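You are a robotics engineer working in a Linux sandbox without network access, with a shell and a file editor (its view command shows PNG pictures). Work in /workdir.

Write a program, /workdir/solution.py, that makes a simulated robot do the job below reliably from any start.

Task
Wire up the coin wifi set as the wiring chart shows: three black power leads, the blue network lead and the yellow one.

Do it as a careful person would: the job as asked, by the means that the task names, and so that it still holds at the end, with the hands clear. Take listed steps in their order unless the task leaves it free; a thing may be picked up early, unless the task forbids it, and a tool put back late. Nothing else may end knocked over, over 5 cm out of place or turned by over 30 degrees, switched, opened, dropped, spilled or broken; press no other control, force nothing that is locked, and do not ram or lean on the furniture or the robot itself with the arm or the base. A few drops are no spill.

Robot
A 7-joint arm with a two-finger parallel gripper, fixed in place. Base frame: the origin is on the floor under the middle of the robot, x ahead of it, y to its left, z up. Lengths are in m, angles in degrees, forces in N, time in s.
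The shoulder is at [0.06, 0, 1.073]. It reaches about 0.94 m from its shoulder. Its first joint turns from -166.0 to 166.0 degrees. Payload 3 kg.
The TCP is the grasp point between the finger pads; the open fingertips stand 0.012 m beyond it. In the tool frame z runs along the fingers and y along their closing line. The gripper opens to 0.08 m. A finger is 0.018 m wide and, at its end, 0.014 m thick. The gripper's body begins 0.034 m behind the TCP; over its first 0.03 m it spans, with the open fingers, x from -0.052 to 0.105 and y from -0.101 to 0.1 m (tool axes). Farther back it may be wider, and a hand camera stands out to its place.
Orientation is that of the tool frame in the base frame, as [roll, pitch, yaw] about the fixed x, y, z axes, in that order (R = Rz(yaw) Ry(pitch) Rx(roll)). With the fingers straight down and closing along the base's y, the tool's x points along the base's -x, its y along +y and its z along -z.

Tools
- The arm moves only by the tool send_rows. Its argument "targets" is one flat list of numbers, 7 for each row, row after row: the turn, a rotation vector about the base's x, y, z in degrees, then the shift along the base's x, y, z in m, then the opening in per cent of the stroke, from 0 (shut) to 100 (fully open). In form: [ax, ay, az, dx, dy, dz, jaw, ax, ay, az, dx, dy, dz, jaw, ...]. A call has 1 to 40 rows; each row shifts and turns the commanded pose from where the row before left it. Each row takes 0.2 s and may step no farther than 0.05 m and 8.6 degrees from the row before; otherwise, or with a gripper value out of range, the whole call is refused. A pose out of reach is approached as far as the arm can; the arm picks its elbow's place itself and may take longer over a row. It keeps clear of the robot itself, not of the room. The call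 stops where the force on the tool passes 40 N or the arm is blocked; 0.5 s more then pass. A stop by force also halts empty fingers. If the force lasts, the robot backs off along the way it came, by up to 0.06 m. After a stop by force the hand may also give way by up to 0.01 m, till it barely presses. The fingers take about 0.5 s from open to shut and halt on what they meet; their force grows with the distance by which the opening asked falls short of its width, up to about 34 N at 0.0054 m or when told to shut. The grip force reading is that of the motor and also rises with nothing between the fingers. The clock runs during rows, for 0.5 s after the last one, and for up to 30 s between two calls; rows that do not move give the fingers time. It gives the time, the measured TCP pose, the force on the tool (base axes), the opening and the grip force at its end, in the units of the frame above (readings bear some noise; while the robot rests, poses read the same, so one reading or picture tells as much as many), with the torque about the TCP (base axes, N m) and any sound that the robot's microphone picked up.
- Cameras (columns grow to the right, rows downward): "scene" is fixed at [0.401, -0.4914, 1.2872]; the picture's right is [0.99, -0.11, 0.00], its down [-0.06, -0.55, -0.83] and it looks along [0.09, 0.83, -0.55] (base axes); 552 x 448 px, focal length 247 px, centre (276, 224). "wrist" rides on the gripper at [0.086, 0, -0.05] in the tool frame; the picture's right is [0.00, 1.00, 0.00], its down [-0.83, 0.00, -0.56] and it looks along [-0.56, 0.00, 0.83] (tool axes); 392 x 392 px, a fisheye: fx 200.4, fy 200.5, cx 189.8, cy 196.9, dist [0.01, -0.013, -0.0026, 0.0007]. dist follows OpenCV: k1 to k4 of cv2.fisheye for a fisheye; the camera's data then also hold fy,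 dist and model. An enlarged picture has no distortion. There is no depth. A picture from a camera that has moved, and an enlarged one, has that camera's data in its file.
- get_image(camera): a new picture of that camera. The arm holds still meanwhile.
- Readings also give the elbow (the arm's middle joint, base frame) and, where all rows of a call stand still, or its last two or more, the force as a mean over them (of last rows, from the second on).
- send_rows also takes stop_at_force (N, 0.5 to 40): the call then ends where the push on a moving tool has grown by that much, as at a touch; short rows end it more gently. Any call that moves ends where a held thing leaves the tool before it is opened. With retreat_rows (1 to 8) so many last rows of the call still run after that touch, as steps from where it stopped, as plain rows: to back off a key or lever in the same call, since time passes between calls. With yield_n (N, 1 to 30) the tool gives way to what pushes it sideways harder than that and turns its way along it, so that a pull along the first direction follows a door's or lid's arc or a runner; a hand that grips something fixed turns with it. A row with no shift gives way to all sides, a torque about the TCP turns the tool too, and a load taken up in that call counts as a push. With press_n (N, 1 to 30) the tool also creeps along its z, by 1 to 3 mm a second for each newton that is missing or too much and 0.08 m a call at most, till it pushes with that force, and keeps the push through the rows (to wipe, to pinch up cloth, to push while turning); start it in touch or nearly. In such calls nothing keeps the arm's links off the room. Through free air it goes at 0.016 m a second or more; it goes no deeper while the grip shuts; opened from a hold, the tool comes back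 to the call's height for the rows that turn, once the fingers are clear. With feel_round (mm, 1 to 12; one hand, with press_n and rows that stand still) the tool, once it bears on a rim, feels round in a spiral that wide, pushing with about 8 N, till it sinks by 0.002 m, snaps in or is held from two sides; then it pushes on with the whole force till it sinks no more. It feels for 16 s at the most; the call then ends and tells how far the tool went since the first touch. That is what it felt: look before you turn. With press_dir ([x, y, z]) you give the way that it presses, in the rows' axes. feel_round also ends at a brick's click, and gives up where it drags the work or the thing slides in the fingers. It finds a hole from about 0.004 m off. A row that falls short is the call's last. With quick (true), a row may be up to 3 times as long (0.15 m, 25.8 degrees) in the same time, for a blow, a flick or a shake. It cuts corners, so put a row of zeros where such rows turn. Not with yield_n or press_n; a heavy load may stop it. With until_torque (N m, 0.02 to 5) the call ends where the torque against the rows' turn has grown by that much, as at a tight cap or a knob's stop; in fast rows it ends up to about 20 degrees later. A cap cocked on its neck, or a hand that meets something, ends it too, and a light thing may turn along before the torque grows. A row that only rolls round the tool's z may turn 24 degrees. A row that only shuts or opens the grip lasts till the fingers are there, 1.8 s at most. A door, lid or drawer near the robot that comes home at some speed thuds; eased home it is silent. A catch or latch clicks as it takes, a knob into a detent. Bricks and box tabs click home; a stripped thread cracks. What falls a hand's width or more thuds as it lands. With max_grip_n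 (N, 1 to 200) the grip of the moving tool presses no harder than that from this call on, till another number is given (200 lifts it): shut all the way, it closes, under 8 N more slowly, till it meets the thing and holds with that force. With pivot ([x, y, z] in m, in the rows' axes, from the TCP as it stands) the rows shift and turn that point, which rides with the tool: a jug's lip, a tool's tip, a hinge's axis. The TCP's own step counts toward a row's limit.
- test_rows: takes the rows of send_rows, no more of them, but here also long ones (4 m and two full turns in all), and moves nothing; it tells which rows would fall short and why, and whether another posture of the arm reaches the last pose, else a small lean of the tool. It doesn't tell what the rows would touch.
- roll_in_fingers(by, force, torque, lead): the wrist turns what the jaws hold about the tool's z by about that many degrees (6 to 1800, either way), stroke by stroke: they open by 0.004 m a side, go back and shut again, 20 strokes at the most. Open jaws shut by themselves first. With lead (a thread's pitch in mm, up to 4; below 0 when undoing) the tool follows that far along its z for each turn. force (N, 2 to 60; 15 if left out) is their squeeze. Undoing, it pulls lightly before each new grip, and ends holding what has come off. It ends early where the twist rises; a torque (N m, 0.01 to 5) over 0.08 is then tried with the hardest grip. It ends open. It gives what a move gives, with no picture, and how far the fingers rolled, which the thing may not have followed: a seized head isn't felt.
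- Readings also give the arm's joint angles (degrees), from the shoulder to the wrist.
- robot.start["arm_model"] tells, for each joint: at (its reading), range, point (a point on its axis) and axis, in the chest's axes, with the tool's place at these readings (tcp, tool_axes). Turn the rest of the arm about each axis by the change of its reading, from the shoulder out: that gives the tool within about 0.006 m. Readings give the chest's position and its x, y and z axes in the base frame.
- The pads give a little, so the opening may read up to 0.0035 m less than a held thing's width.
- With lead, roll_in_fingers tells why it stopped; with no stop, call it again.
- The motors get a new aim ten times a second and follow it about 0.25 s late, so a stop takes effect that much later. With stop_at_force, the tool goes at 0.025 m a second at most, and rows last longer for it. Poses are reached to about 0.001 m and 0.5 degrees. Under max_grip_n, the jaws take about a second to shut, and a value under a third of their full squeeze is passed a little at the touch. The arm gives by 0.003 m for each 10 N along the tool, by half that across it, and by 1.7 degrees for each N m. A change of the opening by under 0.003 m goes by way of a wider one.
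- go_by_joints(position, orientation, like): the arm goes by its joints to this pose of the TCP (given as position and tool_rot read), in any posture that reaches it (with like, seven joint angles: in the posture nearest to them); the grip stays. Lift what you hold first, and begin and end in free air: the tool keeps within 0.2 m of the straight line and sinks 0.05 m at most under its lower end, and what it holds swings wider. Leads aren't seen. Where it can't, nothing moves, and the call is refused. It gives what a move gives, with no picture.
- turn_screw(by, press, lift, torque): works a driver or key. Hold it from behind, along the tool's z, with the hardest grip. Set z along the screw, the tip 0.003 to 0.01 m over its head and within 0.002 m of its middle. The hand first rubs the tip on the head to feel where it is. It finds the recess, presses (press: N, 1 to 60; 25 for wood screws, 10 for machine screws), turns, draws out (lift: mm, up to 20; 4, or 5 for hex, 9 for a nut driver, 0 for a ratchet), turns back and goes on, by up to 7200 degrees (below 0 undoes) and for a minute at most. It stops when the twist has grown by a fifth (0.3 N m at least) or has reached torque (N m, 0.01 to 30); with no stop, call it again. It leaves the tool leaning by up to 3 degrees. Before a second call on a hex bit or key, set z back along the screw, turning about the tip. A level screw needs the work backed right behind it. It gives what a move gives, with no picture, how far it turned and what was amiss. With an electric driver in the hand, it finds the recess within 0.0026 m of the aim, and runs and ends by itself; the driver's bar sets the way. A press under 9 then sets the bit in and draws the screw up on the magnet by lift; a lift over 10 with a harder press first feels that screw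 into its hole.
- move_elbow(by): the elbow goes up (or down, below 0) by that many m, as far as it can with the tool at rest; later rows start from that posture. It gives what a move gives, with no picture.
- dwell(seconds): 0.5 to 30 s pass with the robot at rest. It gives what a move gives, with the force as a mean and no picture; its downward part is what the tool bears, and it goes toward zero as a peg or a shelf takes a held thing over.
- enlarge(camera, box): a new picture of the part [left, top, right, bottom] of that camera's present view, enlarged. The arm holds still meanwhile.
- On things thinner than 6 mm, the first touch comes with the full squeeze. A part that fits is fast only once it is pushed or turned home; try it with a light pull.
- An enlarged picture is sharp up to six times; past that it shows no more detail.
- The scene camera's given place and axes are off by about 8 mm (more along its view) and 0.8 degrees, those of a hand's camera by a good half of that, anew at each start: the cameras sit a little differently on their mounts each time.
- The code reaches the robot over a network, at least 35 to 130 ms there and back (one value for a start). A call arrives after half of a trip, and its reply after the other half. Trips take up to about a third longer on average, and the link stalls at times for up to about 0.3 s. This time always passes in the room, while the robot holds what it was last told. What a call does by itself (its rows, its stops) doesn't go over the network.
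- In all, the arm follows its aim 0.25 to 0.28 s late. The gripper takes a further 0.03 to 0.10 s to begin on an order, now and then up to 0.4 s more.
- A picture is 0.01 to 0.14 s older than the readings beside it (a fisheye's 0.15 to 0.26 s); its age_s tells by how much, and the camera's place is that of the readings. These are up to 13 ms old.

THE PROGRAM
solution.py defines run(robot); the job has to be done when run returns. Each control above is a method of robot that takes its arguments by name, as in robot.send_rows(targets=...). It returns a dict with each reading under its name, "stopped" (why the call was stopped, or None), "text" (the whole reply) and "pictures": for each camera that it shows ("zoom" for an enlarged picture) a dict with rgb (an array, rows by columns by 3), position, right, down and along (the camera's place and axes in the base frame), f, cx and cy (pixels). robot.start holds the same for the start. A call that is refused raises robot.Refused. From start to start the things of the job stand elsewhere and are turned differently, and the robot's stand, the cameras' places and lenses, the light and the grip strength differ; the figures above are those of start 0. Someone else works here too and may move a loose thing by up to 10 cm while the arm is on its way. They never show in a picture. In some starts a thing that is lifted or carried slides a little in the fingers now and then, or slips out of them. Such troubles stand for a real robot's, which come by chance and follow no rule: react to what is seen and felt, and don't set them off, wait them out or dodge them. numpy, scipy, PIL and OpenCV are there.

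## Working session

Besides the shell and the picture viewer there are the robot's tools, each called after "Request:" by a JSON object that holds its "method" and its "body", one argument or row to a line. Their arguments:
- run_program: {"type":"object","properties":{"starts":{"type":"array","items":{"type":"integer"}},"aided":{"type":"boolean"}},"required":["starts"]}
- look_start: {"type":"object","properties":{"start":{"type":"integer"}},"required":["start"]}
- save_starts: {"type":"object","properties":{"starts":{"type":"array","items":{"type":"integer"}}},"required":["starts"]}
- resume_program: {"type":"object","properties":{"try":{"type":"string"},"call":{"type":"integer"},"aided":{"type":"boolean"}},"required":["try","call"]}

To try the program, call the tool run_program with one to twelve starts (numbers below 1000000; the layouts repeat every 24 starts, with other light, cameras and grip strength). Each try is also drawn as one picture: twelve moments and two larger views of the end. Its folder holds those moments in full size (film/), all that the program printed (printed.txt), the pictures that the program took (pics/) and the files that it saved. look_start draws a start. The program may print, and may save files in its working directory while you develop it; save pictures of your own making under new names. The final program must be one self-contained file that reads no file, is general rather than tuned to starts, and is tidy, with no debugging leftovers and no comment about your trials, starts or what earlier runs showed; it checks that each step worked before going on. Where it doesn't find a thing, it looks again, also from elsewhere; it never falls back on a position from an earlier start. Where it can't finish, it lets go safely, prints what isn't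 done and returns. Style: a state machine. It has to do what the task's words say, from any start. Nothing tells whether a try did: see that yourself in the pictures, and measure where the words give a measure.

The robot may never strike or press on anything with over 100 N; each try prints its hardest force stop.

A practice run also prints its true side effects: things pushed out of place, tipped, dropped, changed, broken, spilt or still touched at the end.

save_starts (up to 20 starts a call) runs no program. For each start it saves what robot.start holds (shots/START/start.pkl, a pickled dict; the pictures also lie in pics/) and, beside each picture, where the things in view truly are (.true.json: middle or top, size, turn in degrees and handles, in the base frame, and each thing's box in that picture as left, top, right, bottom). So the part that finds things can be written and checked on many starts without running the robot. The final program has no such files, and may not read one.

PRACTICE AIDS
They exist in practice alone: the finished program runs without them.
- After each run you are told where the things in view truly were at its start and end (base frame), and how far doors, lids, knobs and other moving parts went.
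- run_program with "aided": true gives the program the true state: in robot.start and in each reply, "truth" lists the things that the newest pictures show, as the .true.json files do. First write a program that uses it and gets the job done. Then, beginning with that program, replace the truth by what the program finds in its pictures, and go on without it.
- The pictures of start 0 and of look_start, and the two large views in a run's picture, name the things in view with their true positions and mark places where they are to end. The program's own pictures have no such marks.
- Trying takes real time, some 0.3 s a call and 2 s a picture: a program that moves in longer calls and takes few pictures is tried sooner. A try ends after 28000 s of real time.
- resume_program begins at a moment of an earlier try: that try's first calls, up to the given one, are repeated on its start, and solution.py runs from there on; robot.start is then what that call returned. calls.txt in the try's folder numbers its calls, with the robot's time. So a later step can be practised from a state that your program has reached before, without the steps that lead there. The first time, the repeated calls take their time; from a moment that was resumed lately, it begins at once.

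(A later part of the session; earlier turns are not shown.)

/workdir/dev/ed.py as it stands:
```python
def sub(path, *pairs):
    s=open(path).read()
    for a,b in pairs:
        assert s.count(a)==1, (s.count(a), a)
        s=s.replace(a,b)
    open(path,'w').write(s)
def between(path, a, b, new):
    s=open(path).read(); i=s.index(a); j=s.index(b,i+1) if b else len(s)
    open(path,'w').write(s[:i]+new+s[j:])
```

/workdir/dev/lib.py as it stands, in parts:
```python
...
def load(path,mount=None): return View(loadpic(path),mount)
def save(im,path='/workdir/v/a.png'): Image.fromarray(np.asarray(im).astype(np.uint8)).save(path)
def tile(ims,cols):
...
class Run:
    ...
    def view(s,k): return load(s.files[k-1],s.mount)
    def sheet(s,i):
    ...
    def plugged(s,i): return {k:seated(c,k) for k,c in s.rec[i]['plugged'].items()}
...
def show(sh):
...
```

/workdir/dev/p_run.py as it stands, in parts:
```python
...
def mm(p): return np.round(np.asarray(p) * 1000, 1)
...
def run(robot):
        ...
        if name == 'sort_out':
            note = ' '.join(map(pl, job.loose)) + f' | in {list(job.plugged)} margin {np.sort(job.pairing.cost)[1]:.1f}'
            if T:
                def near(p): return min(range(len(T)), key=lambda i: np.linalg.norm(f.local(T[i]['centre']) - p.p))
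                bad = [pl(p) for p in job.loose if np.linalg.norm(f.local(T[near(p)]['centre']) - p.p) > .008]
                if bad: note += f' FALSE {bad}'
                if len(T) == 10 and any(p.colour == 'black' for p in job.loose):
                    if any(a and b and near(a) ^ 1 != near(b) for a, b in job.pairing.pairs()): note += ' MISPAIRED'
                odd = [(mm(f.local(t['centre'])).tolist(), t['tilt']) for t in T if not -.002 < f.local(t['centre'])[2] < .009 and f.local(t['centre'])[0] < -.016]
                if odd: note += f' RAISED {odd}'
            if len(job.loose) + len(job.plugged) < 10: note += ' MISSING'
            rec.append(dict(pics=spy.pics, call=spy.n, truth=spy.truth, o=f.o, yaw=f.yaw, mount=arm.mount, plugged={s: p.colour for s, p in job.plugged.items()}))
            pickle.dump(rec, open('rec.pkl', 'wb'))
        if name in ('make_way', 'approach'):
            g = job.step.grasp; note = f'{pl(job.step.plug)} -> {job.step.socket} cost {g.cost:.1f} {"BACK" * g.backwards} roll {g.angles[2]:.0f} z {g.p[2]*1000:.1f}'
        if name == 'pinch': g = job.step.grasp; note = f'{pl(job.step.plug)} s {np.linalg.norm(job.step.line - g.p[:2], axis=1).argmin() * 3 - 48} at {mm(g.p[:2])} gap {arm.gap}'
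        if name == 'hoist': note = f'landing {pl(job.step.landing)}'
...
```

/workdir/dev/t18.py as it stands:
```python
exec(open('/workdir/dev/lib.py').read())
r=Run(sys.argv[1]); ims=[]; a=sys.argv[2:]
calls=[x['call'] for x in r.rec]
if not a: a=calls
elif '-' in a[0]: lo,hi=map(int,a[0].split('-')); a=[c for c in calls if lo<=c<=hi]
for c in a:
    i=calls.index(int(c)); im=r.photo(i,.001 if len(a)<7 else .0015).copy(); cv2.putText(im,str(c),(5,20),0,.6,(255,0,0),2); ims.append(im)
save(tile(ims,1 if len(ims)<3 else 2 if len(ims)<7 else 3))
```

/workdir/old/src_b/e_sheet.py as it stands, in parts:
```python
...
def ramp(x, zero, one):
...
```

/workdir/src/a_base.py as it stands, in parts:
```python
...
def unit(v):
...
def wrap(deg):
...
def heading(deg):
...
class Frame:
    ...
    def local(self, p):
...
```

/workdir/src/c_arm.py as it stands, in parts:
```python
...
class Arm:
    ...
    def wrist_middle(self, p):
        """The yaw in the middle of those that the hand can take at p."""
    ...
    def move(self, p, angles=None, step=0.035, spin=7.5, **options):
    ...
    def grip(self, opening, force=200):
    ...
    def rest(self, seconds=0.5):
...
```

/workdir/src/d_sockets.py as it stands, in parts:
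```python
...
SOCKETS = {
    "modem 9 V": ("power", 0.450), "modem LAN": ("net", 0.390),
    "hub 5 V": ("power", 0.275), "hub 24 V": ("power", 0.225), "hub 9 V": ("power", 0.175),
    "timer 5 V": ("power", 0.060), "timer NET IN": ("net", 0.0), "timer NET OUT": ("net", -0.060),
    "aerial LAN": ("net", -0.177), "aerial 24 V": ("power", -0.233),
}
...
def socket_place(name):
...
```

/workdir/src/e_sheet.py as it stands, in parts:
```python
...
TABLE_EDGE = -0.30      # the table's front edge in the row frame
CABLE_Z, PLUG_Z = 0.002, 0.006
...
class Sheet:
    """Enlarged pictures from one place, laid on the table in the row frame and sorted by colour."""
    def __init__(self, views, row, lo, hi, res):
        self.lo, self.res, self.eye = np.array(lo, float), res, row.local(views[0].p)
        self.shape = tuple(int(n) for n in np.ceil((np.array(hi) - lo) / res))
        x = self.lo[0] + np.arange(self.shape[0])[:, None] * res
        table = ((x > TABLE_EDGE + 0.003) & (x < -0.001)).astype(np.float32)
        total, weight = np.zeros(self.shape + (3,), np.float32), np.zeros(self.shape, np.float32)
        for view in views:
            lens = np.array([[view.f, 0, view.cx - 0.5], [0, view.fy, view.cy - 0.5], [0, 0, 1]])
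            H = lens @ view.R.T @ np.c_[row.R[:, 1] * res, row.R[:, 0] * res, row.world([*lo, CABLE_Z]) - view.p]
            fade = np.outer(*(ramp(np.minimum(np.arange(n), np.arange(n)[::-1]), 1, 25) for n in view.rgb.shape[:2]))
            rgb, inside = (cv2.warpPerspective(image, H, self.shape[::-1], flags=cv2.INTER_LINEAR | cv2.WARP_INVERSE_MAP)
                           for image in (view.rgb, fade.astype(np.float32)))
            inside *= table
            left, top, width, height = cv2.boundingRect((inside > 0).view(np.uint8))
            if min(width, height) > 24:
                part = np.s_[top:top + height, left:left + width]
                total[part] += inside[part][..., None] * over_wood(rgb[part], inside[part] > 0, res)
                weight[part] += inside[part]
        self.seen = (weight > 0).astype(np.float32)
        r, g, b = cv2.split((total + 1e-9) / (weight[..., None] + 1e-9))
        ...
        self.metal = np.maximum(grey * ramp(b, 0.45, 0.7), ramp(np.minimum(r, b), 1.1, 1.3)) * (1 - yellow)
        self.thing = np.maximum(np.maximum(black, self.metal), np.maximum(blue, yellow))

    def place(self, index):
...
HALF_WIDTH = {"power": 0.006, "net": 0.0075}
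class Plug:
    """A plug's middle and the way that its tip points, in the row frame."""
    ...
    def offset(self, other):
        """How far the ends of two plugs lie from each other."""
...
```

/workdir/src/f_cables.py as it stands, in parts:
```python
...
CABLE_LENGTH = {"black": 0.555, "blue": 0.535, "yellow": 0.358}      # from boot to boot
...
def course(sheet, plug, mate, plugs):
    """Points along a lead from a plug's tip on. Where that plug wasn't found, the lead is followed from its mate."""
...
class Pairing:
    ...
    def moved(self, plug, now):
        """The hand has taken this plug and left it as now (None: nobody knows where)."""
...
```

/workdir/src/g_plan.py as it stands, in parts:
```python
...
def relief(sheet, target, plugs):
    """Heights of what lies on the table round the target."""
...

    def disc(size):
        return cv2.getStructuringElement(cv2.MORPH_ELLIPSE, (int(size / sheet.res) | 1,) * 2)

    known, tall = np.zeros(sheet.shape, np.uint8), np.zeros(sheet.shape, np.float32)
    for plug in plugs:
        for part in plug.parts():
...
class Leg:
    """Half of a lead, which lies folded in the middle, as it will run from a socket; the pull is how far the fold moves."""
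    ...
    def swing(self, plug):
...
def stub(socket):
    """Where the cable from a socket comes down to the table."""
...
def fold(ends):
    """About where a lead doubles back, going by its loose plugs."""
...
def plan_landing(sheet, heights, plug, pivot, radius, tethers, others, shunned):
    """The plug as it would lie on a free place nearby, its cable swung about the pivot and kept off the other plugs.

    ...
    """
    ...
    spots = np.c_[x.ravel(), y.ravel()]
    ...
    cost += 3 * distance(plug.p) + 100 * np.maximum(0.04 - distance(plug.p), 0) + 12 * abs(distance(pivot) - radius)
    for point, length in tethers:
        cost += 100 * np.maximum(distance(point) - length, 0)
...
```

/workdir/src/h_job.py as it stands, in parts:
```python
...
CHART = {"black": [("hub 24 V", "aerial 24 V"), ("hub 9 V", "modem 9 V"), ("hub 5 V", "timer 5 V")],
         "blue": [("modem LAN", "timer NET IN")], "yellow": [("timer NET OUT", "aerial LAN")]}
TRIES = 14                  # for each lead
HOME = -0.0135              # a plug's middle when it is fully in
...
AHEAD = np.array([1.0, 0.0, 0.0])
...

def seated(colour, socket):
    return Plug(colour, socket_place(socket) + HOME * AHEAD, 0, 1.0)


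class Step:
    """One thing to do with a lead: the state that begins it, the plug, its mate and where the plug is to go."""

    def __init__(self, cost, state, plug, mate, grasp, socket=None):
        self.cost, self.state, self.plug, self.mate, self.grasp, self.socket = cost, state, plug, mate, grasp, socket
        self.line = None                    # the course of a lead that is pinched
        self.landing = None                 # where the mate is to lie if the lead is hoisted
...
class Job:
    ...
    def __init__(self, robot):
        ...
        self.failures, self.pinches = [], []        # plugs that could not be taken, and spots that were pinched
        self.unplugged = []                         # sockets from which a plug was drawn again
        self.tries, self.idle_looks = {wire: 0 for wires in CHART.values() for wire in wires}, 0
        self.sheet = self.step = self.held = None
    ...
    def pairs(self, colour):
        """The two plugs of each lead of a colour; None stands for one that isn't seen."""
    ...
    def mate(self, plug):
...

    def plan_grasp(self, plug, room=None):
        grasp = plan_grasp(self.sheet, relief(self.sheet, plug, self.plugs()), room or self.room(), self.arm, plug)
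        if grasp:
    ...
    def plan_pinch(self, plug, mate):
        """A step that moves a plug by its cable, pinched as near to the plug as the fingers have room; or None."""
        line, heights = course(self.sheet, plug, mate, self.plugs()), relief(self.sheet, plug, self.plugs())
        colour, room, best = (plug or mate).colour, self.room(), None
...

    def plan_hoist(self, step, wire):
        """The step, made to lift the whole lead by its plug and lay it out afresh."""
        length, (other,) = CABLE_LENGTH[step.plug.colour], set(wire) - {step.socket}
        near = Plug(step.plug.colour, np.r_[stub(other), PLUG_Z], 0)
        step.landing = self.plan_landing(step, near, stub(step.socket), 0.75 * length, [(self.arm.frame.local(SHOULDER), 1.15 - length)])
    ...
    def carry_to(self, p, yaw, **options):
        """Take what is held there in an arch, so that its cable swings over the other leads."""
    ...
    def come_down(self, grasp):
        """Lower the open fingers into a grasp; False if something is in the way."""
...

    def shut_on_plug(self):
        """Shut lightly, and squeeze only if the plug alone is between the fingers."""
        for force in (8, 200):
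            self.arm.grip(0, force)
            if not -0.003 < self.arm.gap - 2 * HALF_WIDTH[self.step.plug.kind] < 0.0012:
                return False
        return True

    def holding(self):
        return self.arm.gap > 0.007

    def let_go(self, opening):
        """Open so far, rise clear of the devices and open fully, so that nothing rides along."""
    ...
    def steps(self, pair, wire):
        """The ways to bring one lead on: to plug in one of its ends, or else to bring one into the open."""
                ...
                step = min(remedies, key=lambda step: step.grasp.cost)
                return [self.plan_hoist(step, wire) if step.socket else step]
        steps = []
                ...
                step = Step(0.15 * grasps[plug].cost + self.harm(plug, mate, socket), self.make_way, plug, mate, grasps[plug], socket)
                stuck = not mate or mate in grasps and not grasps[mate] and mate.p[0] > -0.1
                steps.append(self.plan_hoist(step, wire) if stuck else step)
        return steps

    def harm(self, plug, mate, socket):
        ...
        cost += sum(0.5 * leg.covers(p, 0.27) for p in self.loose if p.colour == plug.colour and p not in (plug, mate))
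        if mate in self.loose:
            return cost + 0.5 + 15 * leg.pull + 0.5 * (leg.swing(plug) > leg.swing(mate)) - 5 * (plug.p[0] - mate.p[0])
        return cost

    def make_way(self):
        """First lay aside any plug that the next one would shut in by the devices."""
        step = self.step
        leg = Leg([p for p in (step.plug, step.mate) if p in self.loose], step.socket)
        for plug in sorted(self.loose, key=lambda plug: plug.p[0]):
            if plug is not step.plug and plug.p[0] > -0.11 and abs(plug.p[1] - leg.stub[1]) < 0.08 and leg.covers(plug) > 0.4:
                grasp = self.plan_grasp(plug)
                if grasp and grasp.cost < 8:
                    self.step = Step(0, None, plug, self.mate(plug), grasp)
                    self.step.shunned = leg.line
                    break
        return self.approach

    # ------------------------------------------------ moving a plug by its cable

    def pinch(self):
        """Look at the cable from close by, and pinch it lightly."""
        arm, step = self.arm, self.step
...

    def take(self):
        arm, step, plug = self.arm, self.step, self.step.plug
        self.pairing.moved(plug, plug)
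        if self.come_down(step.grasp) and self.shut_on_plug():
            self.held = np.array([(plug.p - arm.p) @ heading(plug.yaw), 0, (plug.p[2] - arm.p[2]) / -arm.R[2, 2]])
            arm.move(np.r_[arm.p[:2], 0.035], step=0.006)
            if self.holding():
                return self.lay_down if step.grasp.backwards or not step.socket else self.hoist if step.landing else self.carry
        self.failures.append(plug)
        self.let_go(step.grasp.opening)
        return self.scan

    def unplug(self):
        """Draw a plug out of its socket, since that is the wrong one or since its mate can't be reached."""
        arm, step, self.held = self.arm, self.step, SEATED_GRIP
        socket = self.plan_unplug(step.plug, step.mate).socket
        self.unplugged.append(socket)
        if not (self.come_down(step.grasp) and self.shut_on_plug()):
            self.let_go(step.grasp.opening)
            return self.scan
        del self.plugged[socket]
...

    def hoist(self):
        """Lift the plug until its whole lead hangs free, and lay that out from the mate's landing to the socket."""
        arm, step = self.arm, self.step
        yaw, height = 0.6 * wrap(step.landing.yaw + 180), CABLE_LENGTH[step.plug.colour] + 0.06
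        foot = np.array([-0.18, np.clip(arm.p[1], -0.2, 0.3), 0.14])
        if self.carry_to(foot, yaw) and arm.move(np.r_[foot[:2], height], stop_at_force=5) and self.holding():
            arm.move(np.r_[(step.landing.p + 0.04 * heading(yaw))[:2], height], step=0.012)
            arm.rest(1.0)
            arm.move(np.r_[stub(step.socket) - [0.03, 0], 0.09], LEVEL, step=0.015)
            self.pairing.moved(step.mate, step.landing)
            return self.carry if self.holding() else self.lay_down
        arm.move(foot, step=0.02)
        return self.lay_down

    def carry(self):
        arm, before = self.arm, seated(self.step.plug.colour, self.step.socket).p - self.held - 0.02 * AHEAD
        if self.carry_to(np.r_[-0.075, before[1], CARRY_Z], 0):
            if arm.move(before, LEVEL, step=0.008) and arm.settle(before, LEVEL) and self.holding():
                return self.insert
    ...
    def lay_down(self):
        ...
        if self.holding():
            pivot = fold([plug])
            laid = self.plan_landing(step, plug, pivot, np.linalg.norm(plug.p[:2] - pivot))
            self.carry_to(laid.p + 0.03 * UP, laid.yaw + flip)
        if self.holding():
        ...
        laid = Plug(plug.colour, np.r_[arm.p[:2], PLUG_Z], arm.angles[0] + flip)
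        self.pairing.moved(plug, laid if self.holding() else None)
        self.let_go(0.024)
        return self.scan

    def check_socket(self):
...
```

View /workdir/v/a.png

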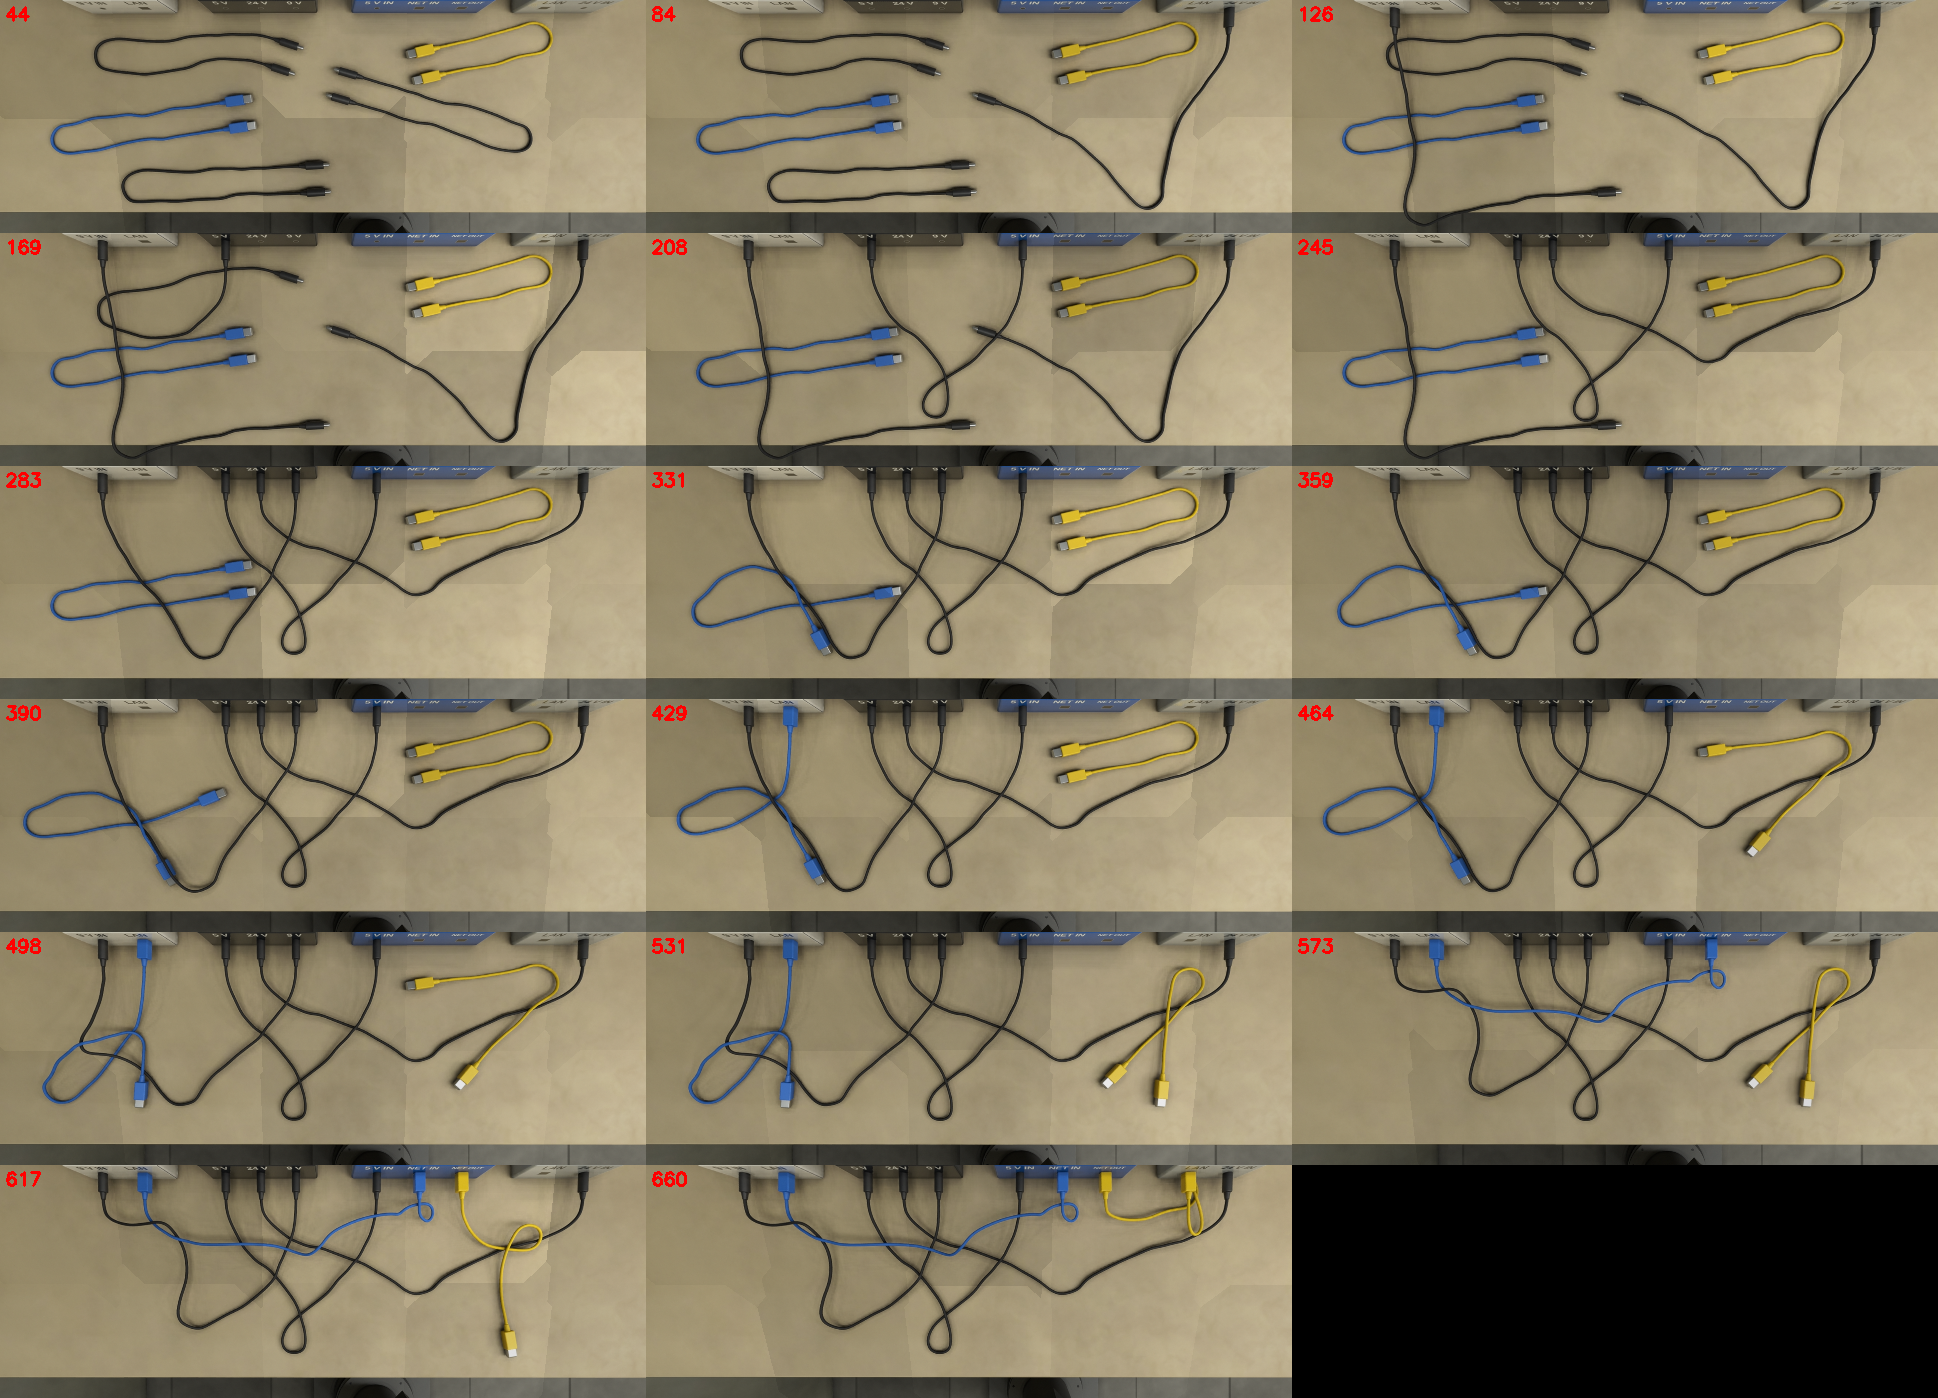

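View /workdir/v/b.png

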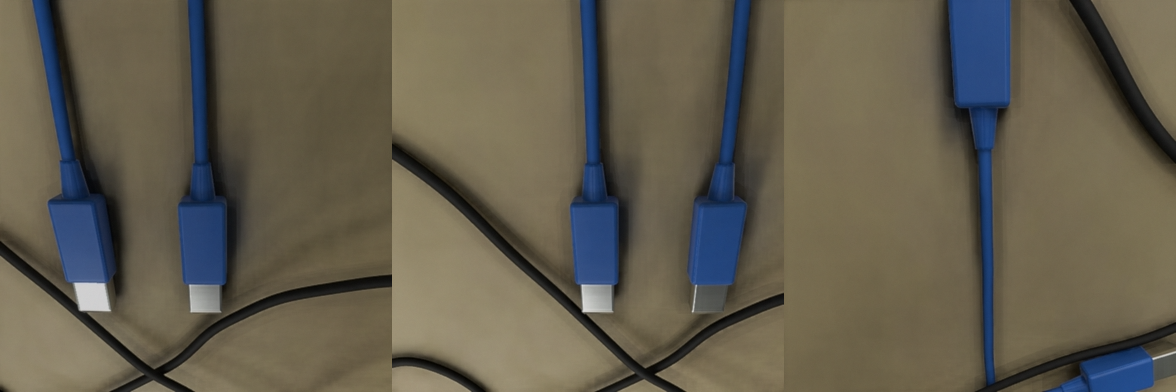

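```bash
cd /workdir && python3 dev/t18.py 017_start34 44-408; python3 - <<'EOF'
exec(open('/workdir/dev/lib.py').read())
r=Run('017_start34')
for x in r.rec[3:8]:
    for t in x['truth']:
        if 'blue network plug' in t['name']: print(x['call'],r.row.local(t['centre']),{k:v for k,v in t.items() if k not in('name','centre','corners','box')})
print([t for t in r.rec[5]['truth'] if 'blue network plug' in t['name']][1])
ims=[]
for name,call,add,xy in (('017_start27',283,2,(-.131,.268)),('017_start27',283,4,(-.171,.263)),('017_start34',325,2,(-.248,.575))):
    r=Run(name); n=[x for x in r.rec if x['call']==call][0]['pics']+add; xy=np.array(xy); v=r.view(n)
    sh=Sheet([v],r.row,xy-.07,xy+.07,.0004); ims+=[v.rgb,show(sh)[::-1,::-1]]
    if add==2 and call==283:
        print(v.rgb[190:260:20,225:290:6].transpose(2,0,1), v.rgb[100,330])
save(tile(ims,6),'/workdir/v/b.png')
EOF
```

```text
172 [-0.1764  0.2324  0.0057] {'size': [0.015, 0.012, 0.05], 'yaw': -137.0, 'tilt': 90, 'foot_top_z': [0.74, 0.752]}
172 [-0.1057  0.1503  0.0057] {'size': [0.015, 0.012, 0.05], 'yaw': -146.0, 'tilt': 90, 'foot_top_z': [0.74, 0.752]}
205 [-0.2188  0.1942  0.0067] {'size': [0.015, 0.012, 0.05], 'yaw': 155.0, 'tilt': 90, 'foot_top_z': [0.74, 0.755]}
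205 [-0.2476  0.5754  0.0067] {'size': [0.015, 0.012, 0.05], 'yaw': 64.0, 'tilt': 90, 'foot_top_z': [0.74, 0.755]}
244 [-0.2188  0.1942  0.0067] {'size': [0.015, 0.012, 0.05], 'yaw': 155.0, 'tilt': 90, 'foot_top_z': [0.74, 0.755]}
244 [-0.2476  0.5754  0.0067] {'size': [0.015, 0.012, 0.05], 'yaw': 64.0, 'tilt': 90, 'foot_top_z': [0.74, 0.755]}
286 [-0.2188  0.1942  0.0067] {'size': [0.015, 0.012, 0.05], 'yaw': 156.0, 'tilt': 90, 'foot_top_z': [0.74, 0.755]}
286 [-0.2476  0.5754  0.0067] {'size': [0.015, 0.012, 0.05], 'yaw': 63.0, 'tilt': 90, 'foot_top_z': [0.74, 0.755]}
325 [-0.2188  0.1942  0.0067] {'size': [0.015, 0.012, 0.05], 'yaw': 155.0, 'tilt': 90, 'foot_top_z': [0.74, 0.755]}
325 [-0.2476  0.5754  0.0067] {'size': [0.015, 0.012, 0.05], 'yaw': 63.0, 'tilt': 90, 'foot_top_z': [0.74, 0.755]}
{'name': 'blue network plug', 'centre': [-0.07, 0.652, 0.747], 'size': [0.015, 0.012, 0.05], 'yaw': 64.0, 'tilt': 90, 'foot_top_z': [0.74, 0.755]}
[[[29 46 55 65 83 91 93 93 94 96 94]
  [33 18 43 62 80 88 90 92 94 96 98]
  [31 19 43 65 79 89 93 95 93 93 96]
  [32 23 59 77 88 91 92 94 95 94 94]]

 [[27 45 53 62 78 83 86 86 86 88 86]
  [44 21 43 59 74 82 83 84 86 89 90]
  [45 20 44 62 74 83 87 88 86 85 88]
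  [46 23 57 73 82 84 84 84 86 84 84]]

 [[26 43 48 54 64 67 69 67 67 69 67]
  [64 21 43 53 63 68 67 68 68 69 69]
  [68 24 43 57 64 69 70 70 67 66 67]
  [71 24 52 63 68 68 68 68 66 66 63]]] [94 84 63]
```

View /workdir/v/a.png

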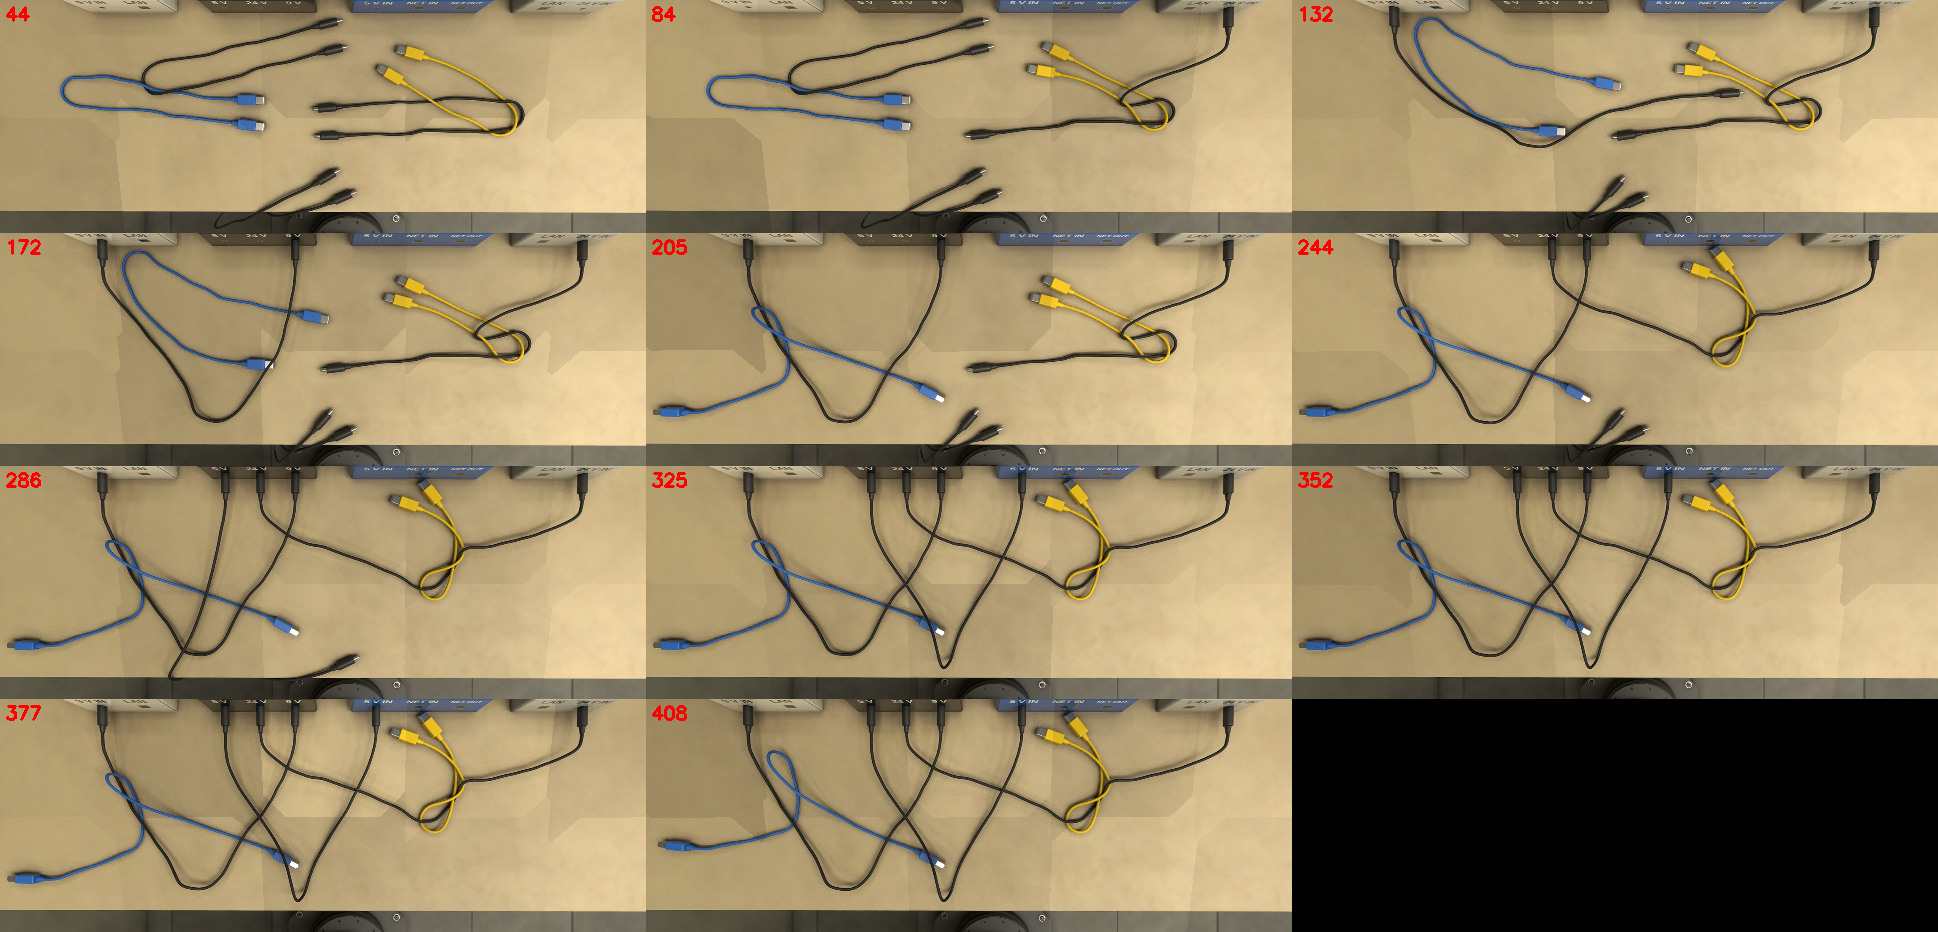

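View /workdir/v/b.png

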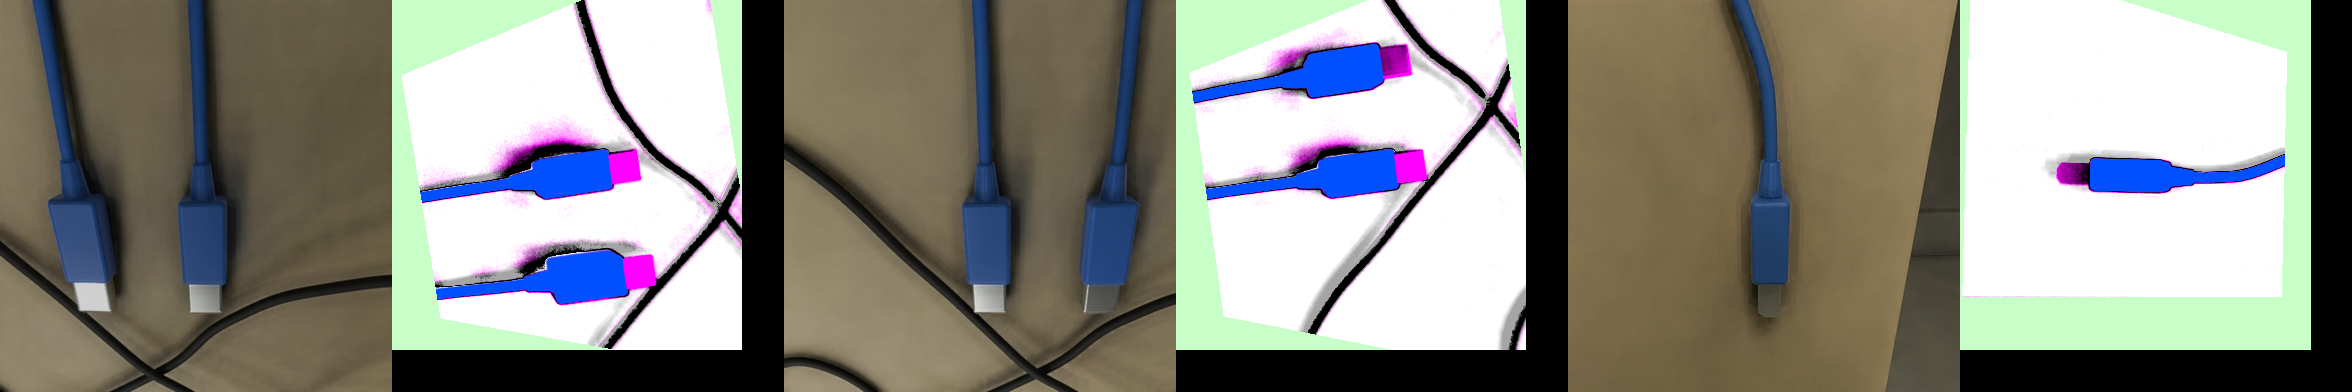

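```bash
cd /workdir && python3 - <<'EOF'
exec(open('dev/ed.py').read())
sub('src/e_sheet.py', ('''        self.thing = np.maximum(np.maximum(black, self.metal), np.maximum(blue, yellow))
''','''        sheen = cv2.dilate(blue, self.disc(0.02)) * ramp(cv2.erode(g, self.disc(0.0015)), 0.35, 0.45)    # blue mirrored in the wood
        self.thing = np.maximum(np.maximum(black, self.metal) * (1 - sheen), np.maximum(blue, yellow))

    def disc(self, size):
        return cv2.getStructuringElement(cv2.MORPH_ELLIPSE, (int(size / self.res) | 1,) * 2)
'''))
sub('src/g_plan.py', ('''    def disc(size):
        return cv2.getStructuringElement(cv2.MORPH_ELLIPSE, (int(size / sheet.res) | 1,) * 2)

    known, tall = np.zeros(sheet.shape, np.uint8), np.zeros(sheet.shape, np.float32)
''','''    known, tall, disc = np.zeros(sheet.shape, np.uint8), np.zeros(sheet.shape, np.float32), sheet.disc
'''),
('''    for point, length in tethers:''','''    cost += 3 * (1 - unit(spots - pivot) @ unit(plug.p[:2] - pivot)) * (1 if plug.kind == "net" else 0.4)
    for point, length in tethers:'''))
J='src/h_job.py'
sub(J, ('''        self.line = None                    # the course''','''        self.fold = fold([plug])            # what the cable swings about
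        self.sideways = False               # whether a network plug turned out to lie on its narrow side
        self.line = None                    # the course'''),
('''        self.unplugged = []                         # sockets from which a plug was drawn again
''','''        self.sideways, self.unplugged = [], []      # plugs left on their narrow side, and sockets that were emptied again
'''),
('TRIES = 14 ','TRIES = 20 '),
('''    def plan_grasp(self, plug, room=None):
''','''    def on_side(self, plug):
        return plug and any(old.colour == plug.colour and old.offset(plug) < 0.015 for old in self.sideways)

    def plan_grasp(self, plug, room=None):
        if self.on_side(plug):
            return None
'''),
('''        line, heights = course(''','''        if self.on_side(plug):
            return None
        line, heights = course('''),
('''    def plan_hoist(self, step, wire):
        """The step, made to lift the whole lead by its plug and lay it out afresh."""
        length, (other,) = CABLE_LENGTH[step.plug.colour], set(wire) - {step.socket}
''','''    def plan_hoist(self, step):
        """The step, made to lift the whole lead by its plug and lay it out afresh."""
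        length, wires = CABLE_LENGTH[step.plug.colour], CHART[step.plug.colour]
        other = next(b if a == step.socket else a for a, b in wires if step.socket in (a, b))
'''),
('self.plan_hoist(step, wire) if step.socket','self.plan_hoist(step) if step.socket'),
('''                stuck = not mate or mate in grasps and not grasps[mate] and mate.p[0] > -0.1
                steps.append(self.plan_hoist(step, wire) if stuck else step)
''','''                stuck = not mate or self.on_side(mate) or mate in grasps and mate.p[0] > -0.1 and (
                    not grasps[mate] or grasps[mate].cost > 8 or shut_in(mate, socket))
                steps.append(self.plan_hoist(step) if stuck else step)
'''),
('''        if mate in self.loose:
            return cost + 0.5 + 15 * leg.pull + 0.5 * (leg.swing(plug) > leg.swing(mate)) - 5 * (plug.p[0] - mate.p[0])
        return cost
''','''        if mate in self.loose:
            cost += 0.5 + 15 * leg.pull + 0.5 * (leg.swing(plug) > leg.swing(mate)) - 5 * (plug.p[0] - mate.p[0])
            cost -= 5 * (leg.fold[0] < TABLE_EDGE - 0.04)       # a lead that hangs over the edge may slide off
        return cost
'''),
('''def seated(colour, socket):
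    return Plug(colour, socket_place(socket) + HOME * AHEAD, 0, 1.0)
''','''def seated(colour, socket):
    return Plug(colour, socket_place(socket) + HOME * AHEAD, 0, 1.0)


def shut_in(plug, socket):
    """Whether a plug in the socket would hang over this one."""
    return plug.p[0] > -0.1 and abs(plug.p[1] - SOCKETS[socket][1]) < 0.035
'''),
)
between(J,'    def make_way(','    # ------------------------------------------------ moving a plug by its cable','''    def make_way(self):
        """First lay a plug of another lead aside, if the next step would leave that lead with no end to take it by."""
        step = self.step
        for colour in CHART:
            for pair in self.pairs(colour):
                ends = sorted((plug for plug in pair if plug in self.loose), key=lambda plug: plug.p[0])
                if step.plug in pair or not any(shut_in(plug, step.socket) for plug in ends):
                    continue
                grasps = {plug: grasp for plug in ends for grasp in [self.plan_grasp(plug)] if grasp and grasp.cost < 8}
                if grasps and all(shut_in(plug, step.socket) for plug in grasps):
                    plug = min(grasps, key=lambda plug: grasps[plug].cost)
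                    self.step = Step(0, None, plug, self.mate(plug), grasps[plug])
                    self.step.shunned = Leg([step.plug], step.socket).line
                    return self.approach
        return self.approach

''')
between(J,'    def shut_on_plug(','    def holding(','''    def shut_on_plug(self):
        """Shut lightly, and squeeze only if the plug alone is between the fingers."""
        arm, step = self.arm, self.step
        arm.grip(0, 8)
        step.sideways = step.plug.kind == "net" and 0.010 < arm.gap < 0.0126
        width = 0.012 if step.sideways else 2 * HALF_WIDTH[step.plug.kind]
        if not -0.003 < arm.gap - width < 0.0012:
            return False
        arm.grip(0)
        return -0.003 < arm.gap - width < 0.0012

''')
between(J,'    def take(','    def unplug(','''    def take(self):
        arm, step, plug = self.arm, self.step, self.step.plug
        self.pairing.moved(plug, plug)
        if not (self.come_down(step.grasp) and self.shut_on_plug()):
            self.failures.append(plug)
        elif step.sideways and step.mate in self.plugged.values():
            self.sideways.append(plug)
        else:
            self.held = np.array([(plug.p - arm.p) @ heading(plug.yaw), 0, (plug.p[2] - arm.p[2]) / -arm.R[2, 2]])
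            arm.move(np.r_[arm.p[:2], 0.035], step=0.006)
            if not self.holding():
                self.failures.append(plug)
            elif step.grasp.backwards or not step.socket:
                return self.lay_down
            else:
                return self.hoist if step.landing or step.sideways else self.carry
        self.let_go(step.grasp.opening)
        return self.scan

''')
between(J,'    def hoist(','    def carry(','''    def hoist(self):
        """Lift the plug until its whole lead hangs free, and lay that out so that the mate lands flat on a free place."""
        arm, step = self.arm, self.step
        landing, height = step.landing or self.plan_hoist(step).landing, CABLE_LENGTH[step.plug.colour] + 0.06
        foot, end = np.array([-0.18, np.clip(arm.p[1], -0.2, 0.3), 0.14]), np.r_[stub(step.socket) - [0.04, 0], 0.09]
        yaw = wrap(landing.yaw + 180)
        yaw += step.sideways * np.copysign(90, arm.wrist_middle(foot) - yaw)
        if not (self.carry_to(foot, yaw) and arm.move(np.r_[foot[:2], height], stop_at_force=5) and self.holding()):
            arm.move(foot, step=0.02)
            return self.lay_down
        arm.move(np.r_[(landing.p + 0.04 * heading(yaw))[:2], height], step=0.012)
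        arm.rest(1.0)
        arm.move(end, step=0.015)
        self.pairing.moved(step.mate, landing)
        step.fold = (landing.p + end)[:2] / 2
        return self.carry if self.holding() and not step.sideways else self.lay_down

''')
sub(J, ('''            pivot = fold([plug])
            laid = self.plan_landing(step, plug, pivot, np.linalg.norm(plug.p[:2] - pivot))
''','''            plug.p = np.r_[arm.p[:2], PLUG_Z]
            laid = self.plan_landing(step, plug, step.fold, np.linalg.norm(plug.p[:2] - step.fold))
'''),
('''        self.pairing.moved(plug, laid if self.holding() else None)
''','''        self.pairing.moved(plug, laid if self.holding() else None)
        if step.sideways:
            self.sideways.append(laid)
'''))
sub('dev/p_run.py', ("""odd = [(mm(""","""side = [mm(f.local(t['centre'])[:2]).tolist() for t in T if 'net' in t['name'] and t['tilt'] > 86 and t['foot_top_z'][1] - t['foot_top_z'][0] > .0145 and t['centre'][2] < .75]
                if side: note += f' SIDE {side}'
                odd = [(mm("""))
EOF
python3 - <<'EOF'
exec(open('/workdir/dev/lib.py').read())
for d in sorted(glob.glob('/workdir/runs/*/rec.pkl')):
    rec=pickle.load(open(d,'rb')); x=rec[-1]
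    if x['truth']: print(d[-24:-8],[(t['name'][:3],round(wrap(t['yaw']-x['yaw']))) for t in x['truth'] if 'network plug' in t['name'] and t['centre'][2]>.76])
ims=[]
for name,call,add,xy in (('017_start27',283,2,(-.131,.268)),('017_start27',283,4,(-.171,.263)),('016_start27',102,2,(-.1883,.3919)),('017_start27',429,2,(-.1635,.4055))):
    r=Run(name); n=[x for x in r.rec if x['call']==call][0]['pics']+add; xy=np.array(xy); v=r.view(n)
    sh=Sheet([v],r.row,xy-.07,xy+.07,.0004); H=relief(sh,None,[]); im=show(sh); im[H>.003]=im[H>.003]//2+[100,0,0]; ims+=[im[::-1,::-1]]
save(tile(ims,4),'/workdir/v/b.png')
EOF
```

```text
runs/010_start27 [('yel', -90), ('yel', -90)]
runs/011_start27 [('blu', -91), ('blu', 91), ('yel', -94), ('yel', 105)]
runs/014_start27 [('blu', -90), ('blu', -90)]
runs/014_start34 [('blu', -94)]
runs/016_start27 [('yel', -90)]
runs/016_start34 [('yel', -90)]
runs/017_start27 [('blu', -90), ('blu', -90), ('yel', -90), ('yel', -90)]
runs/017_start34 []
```

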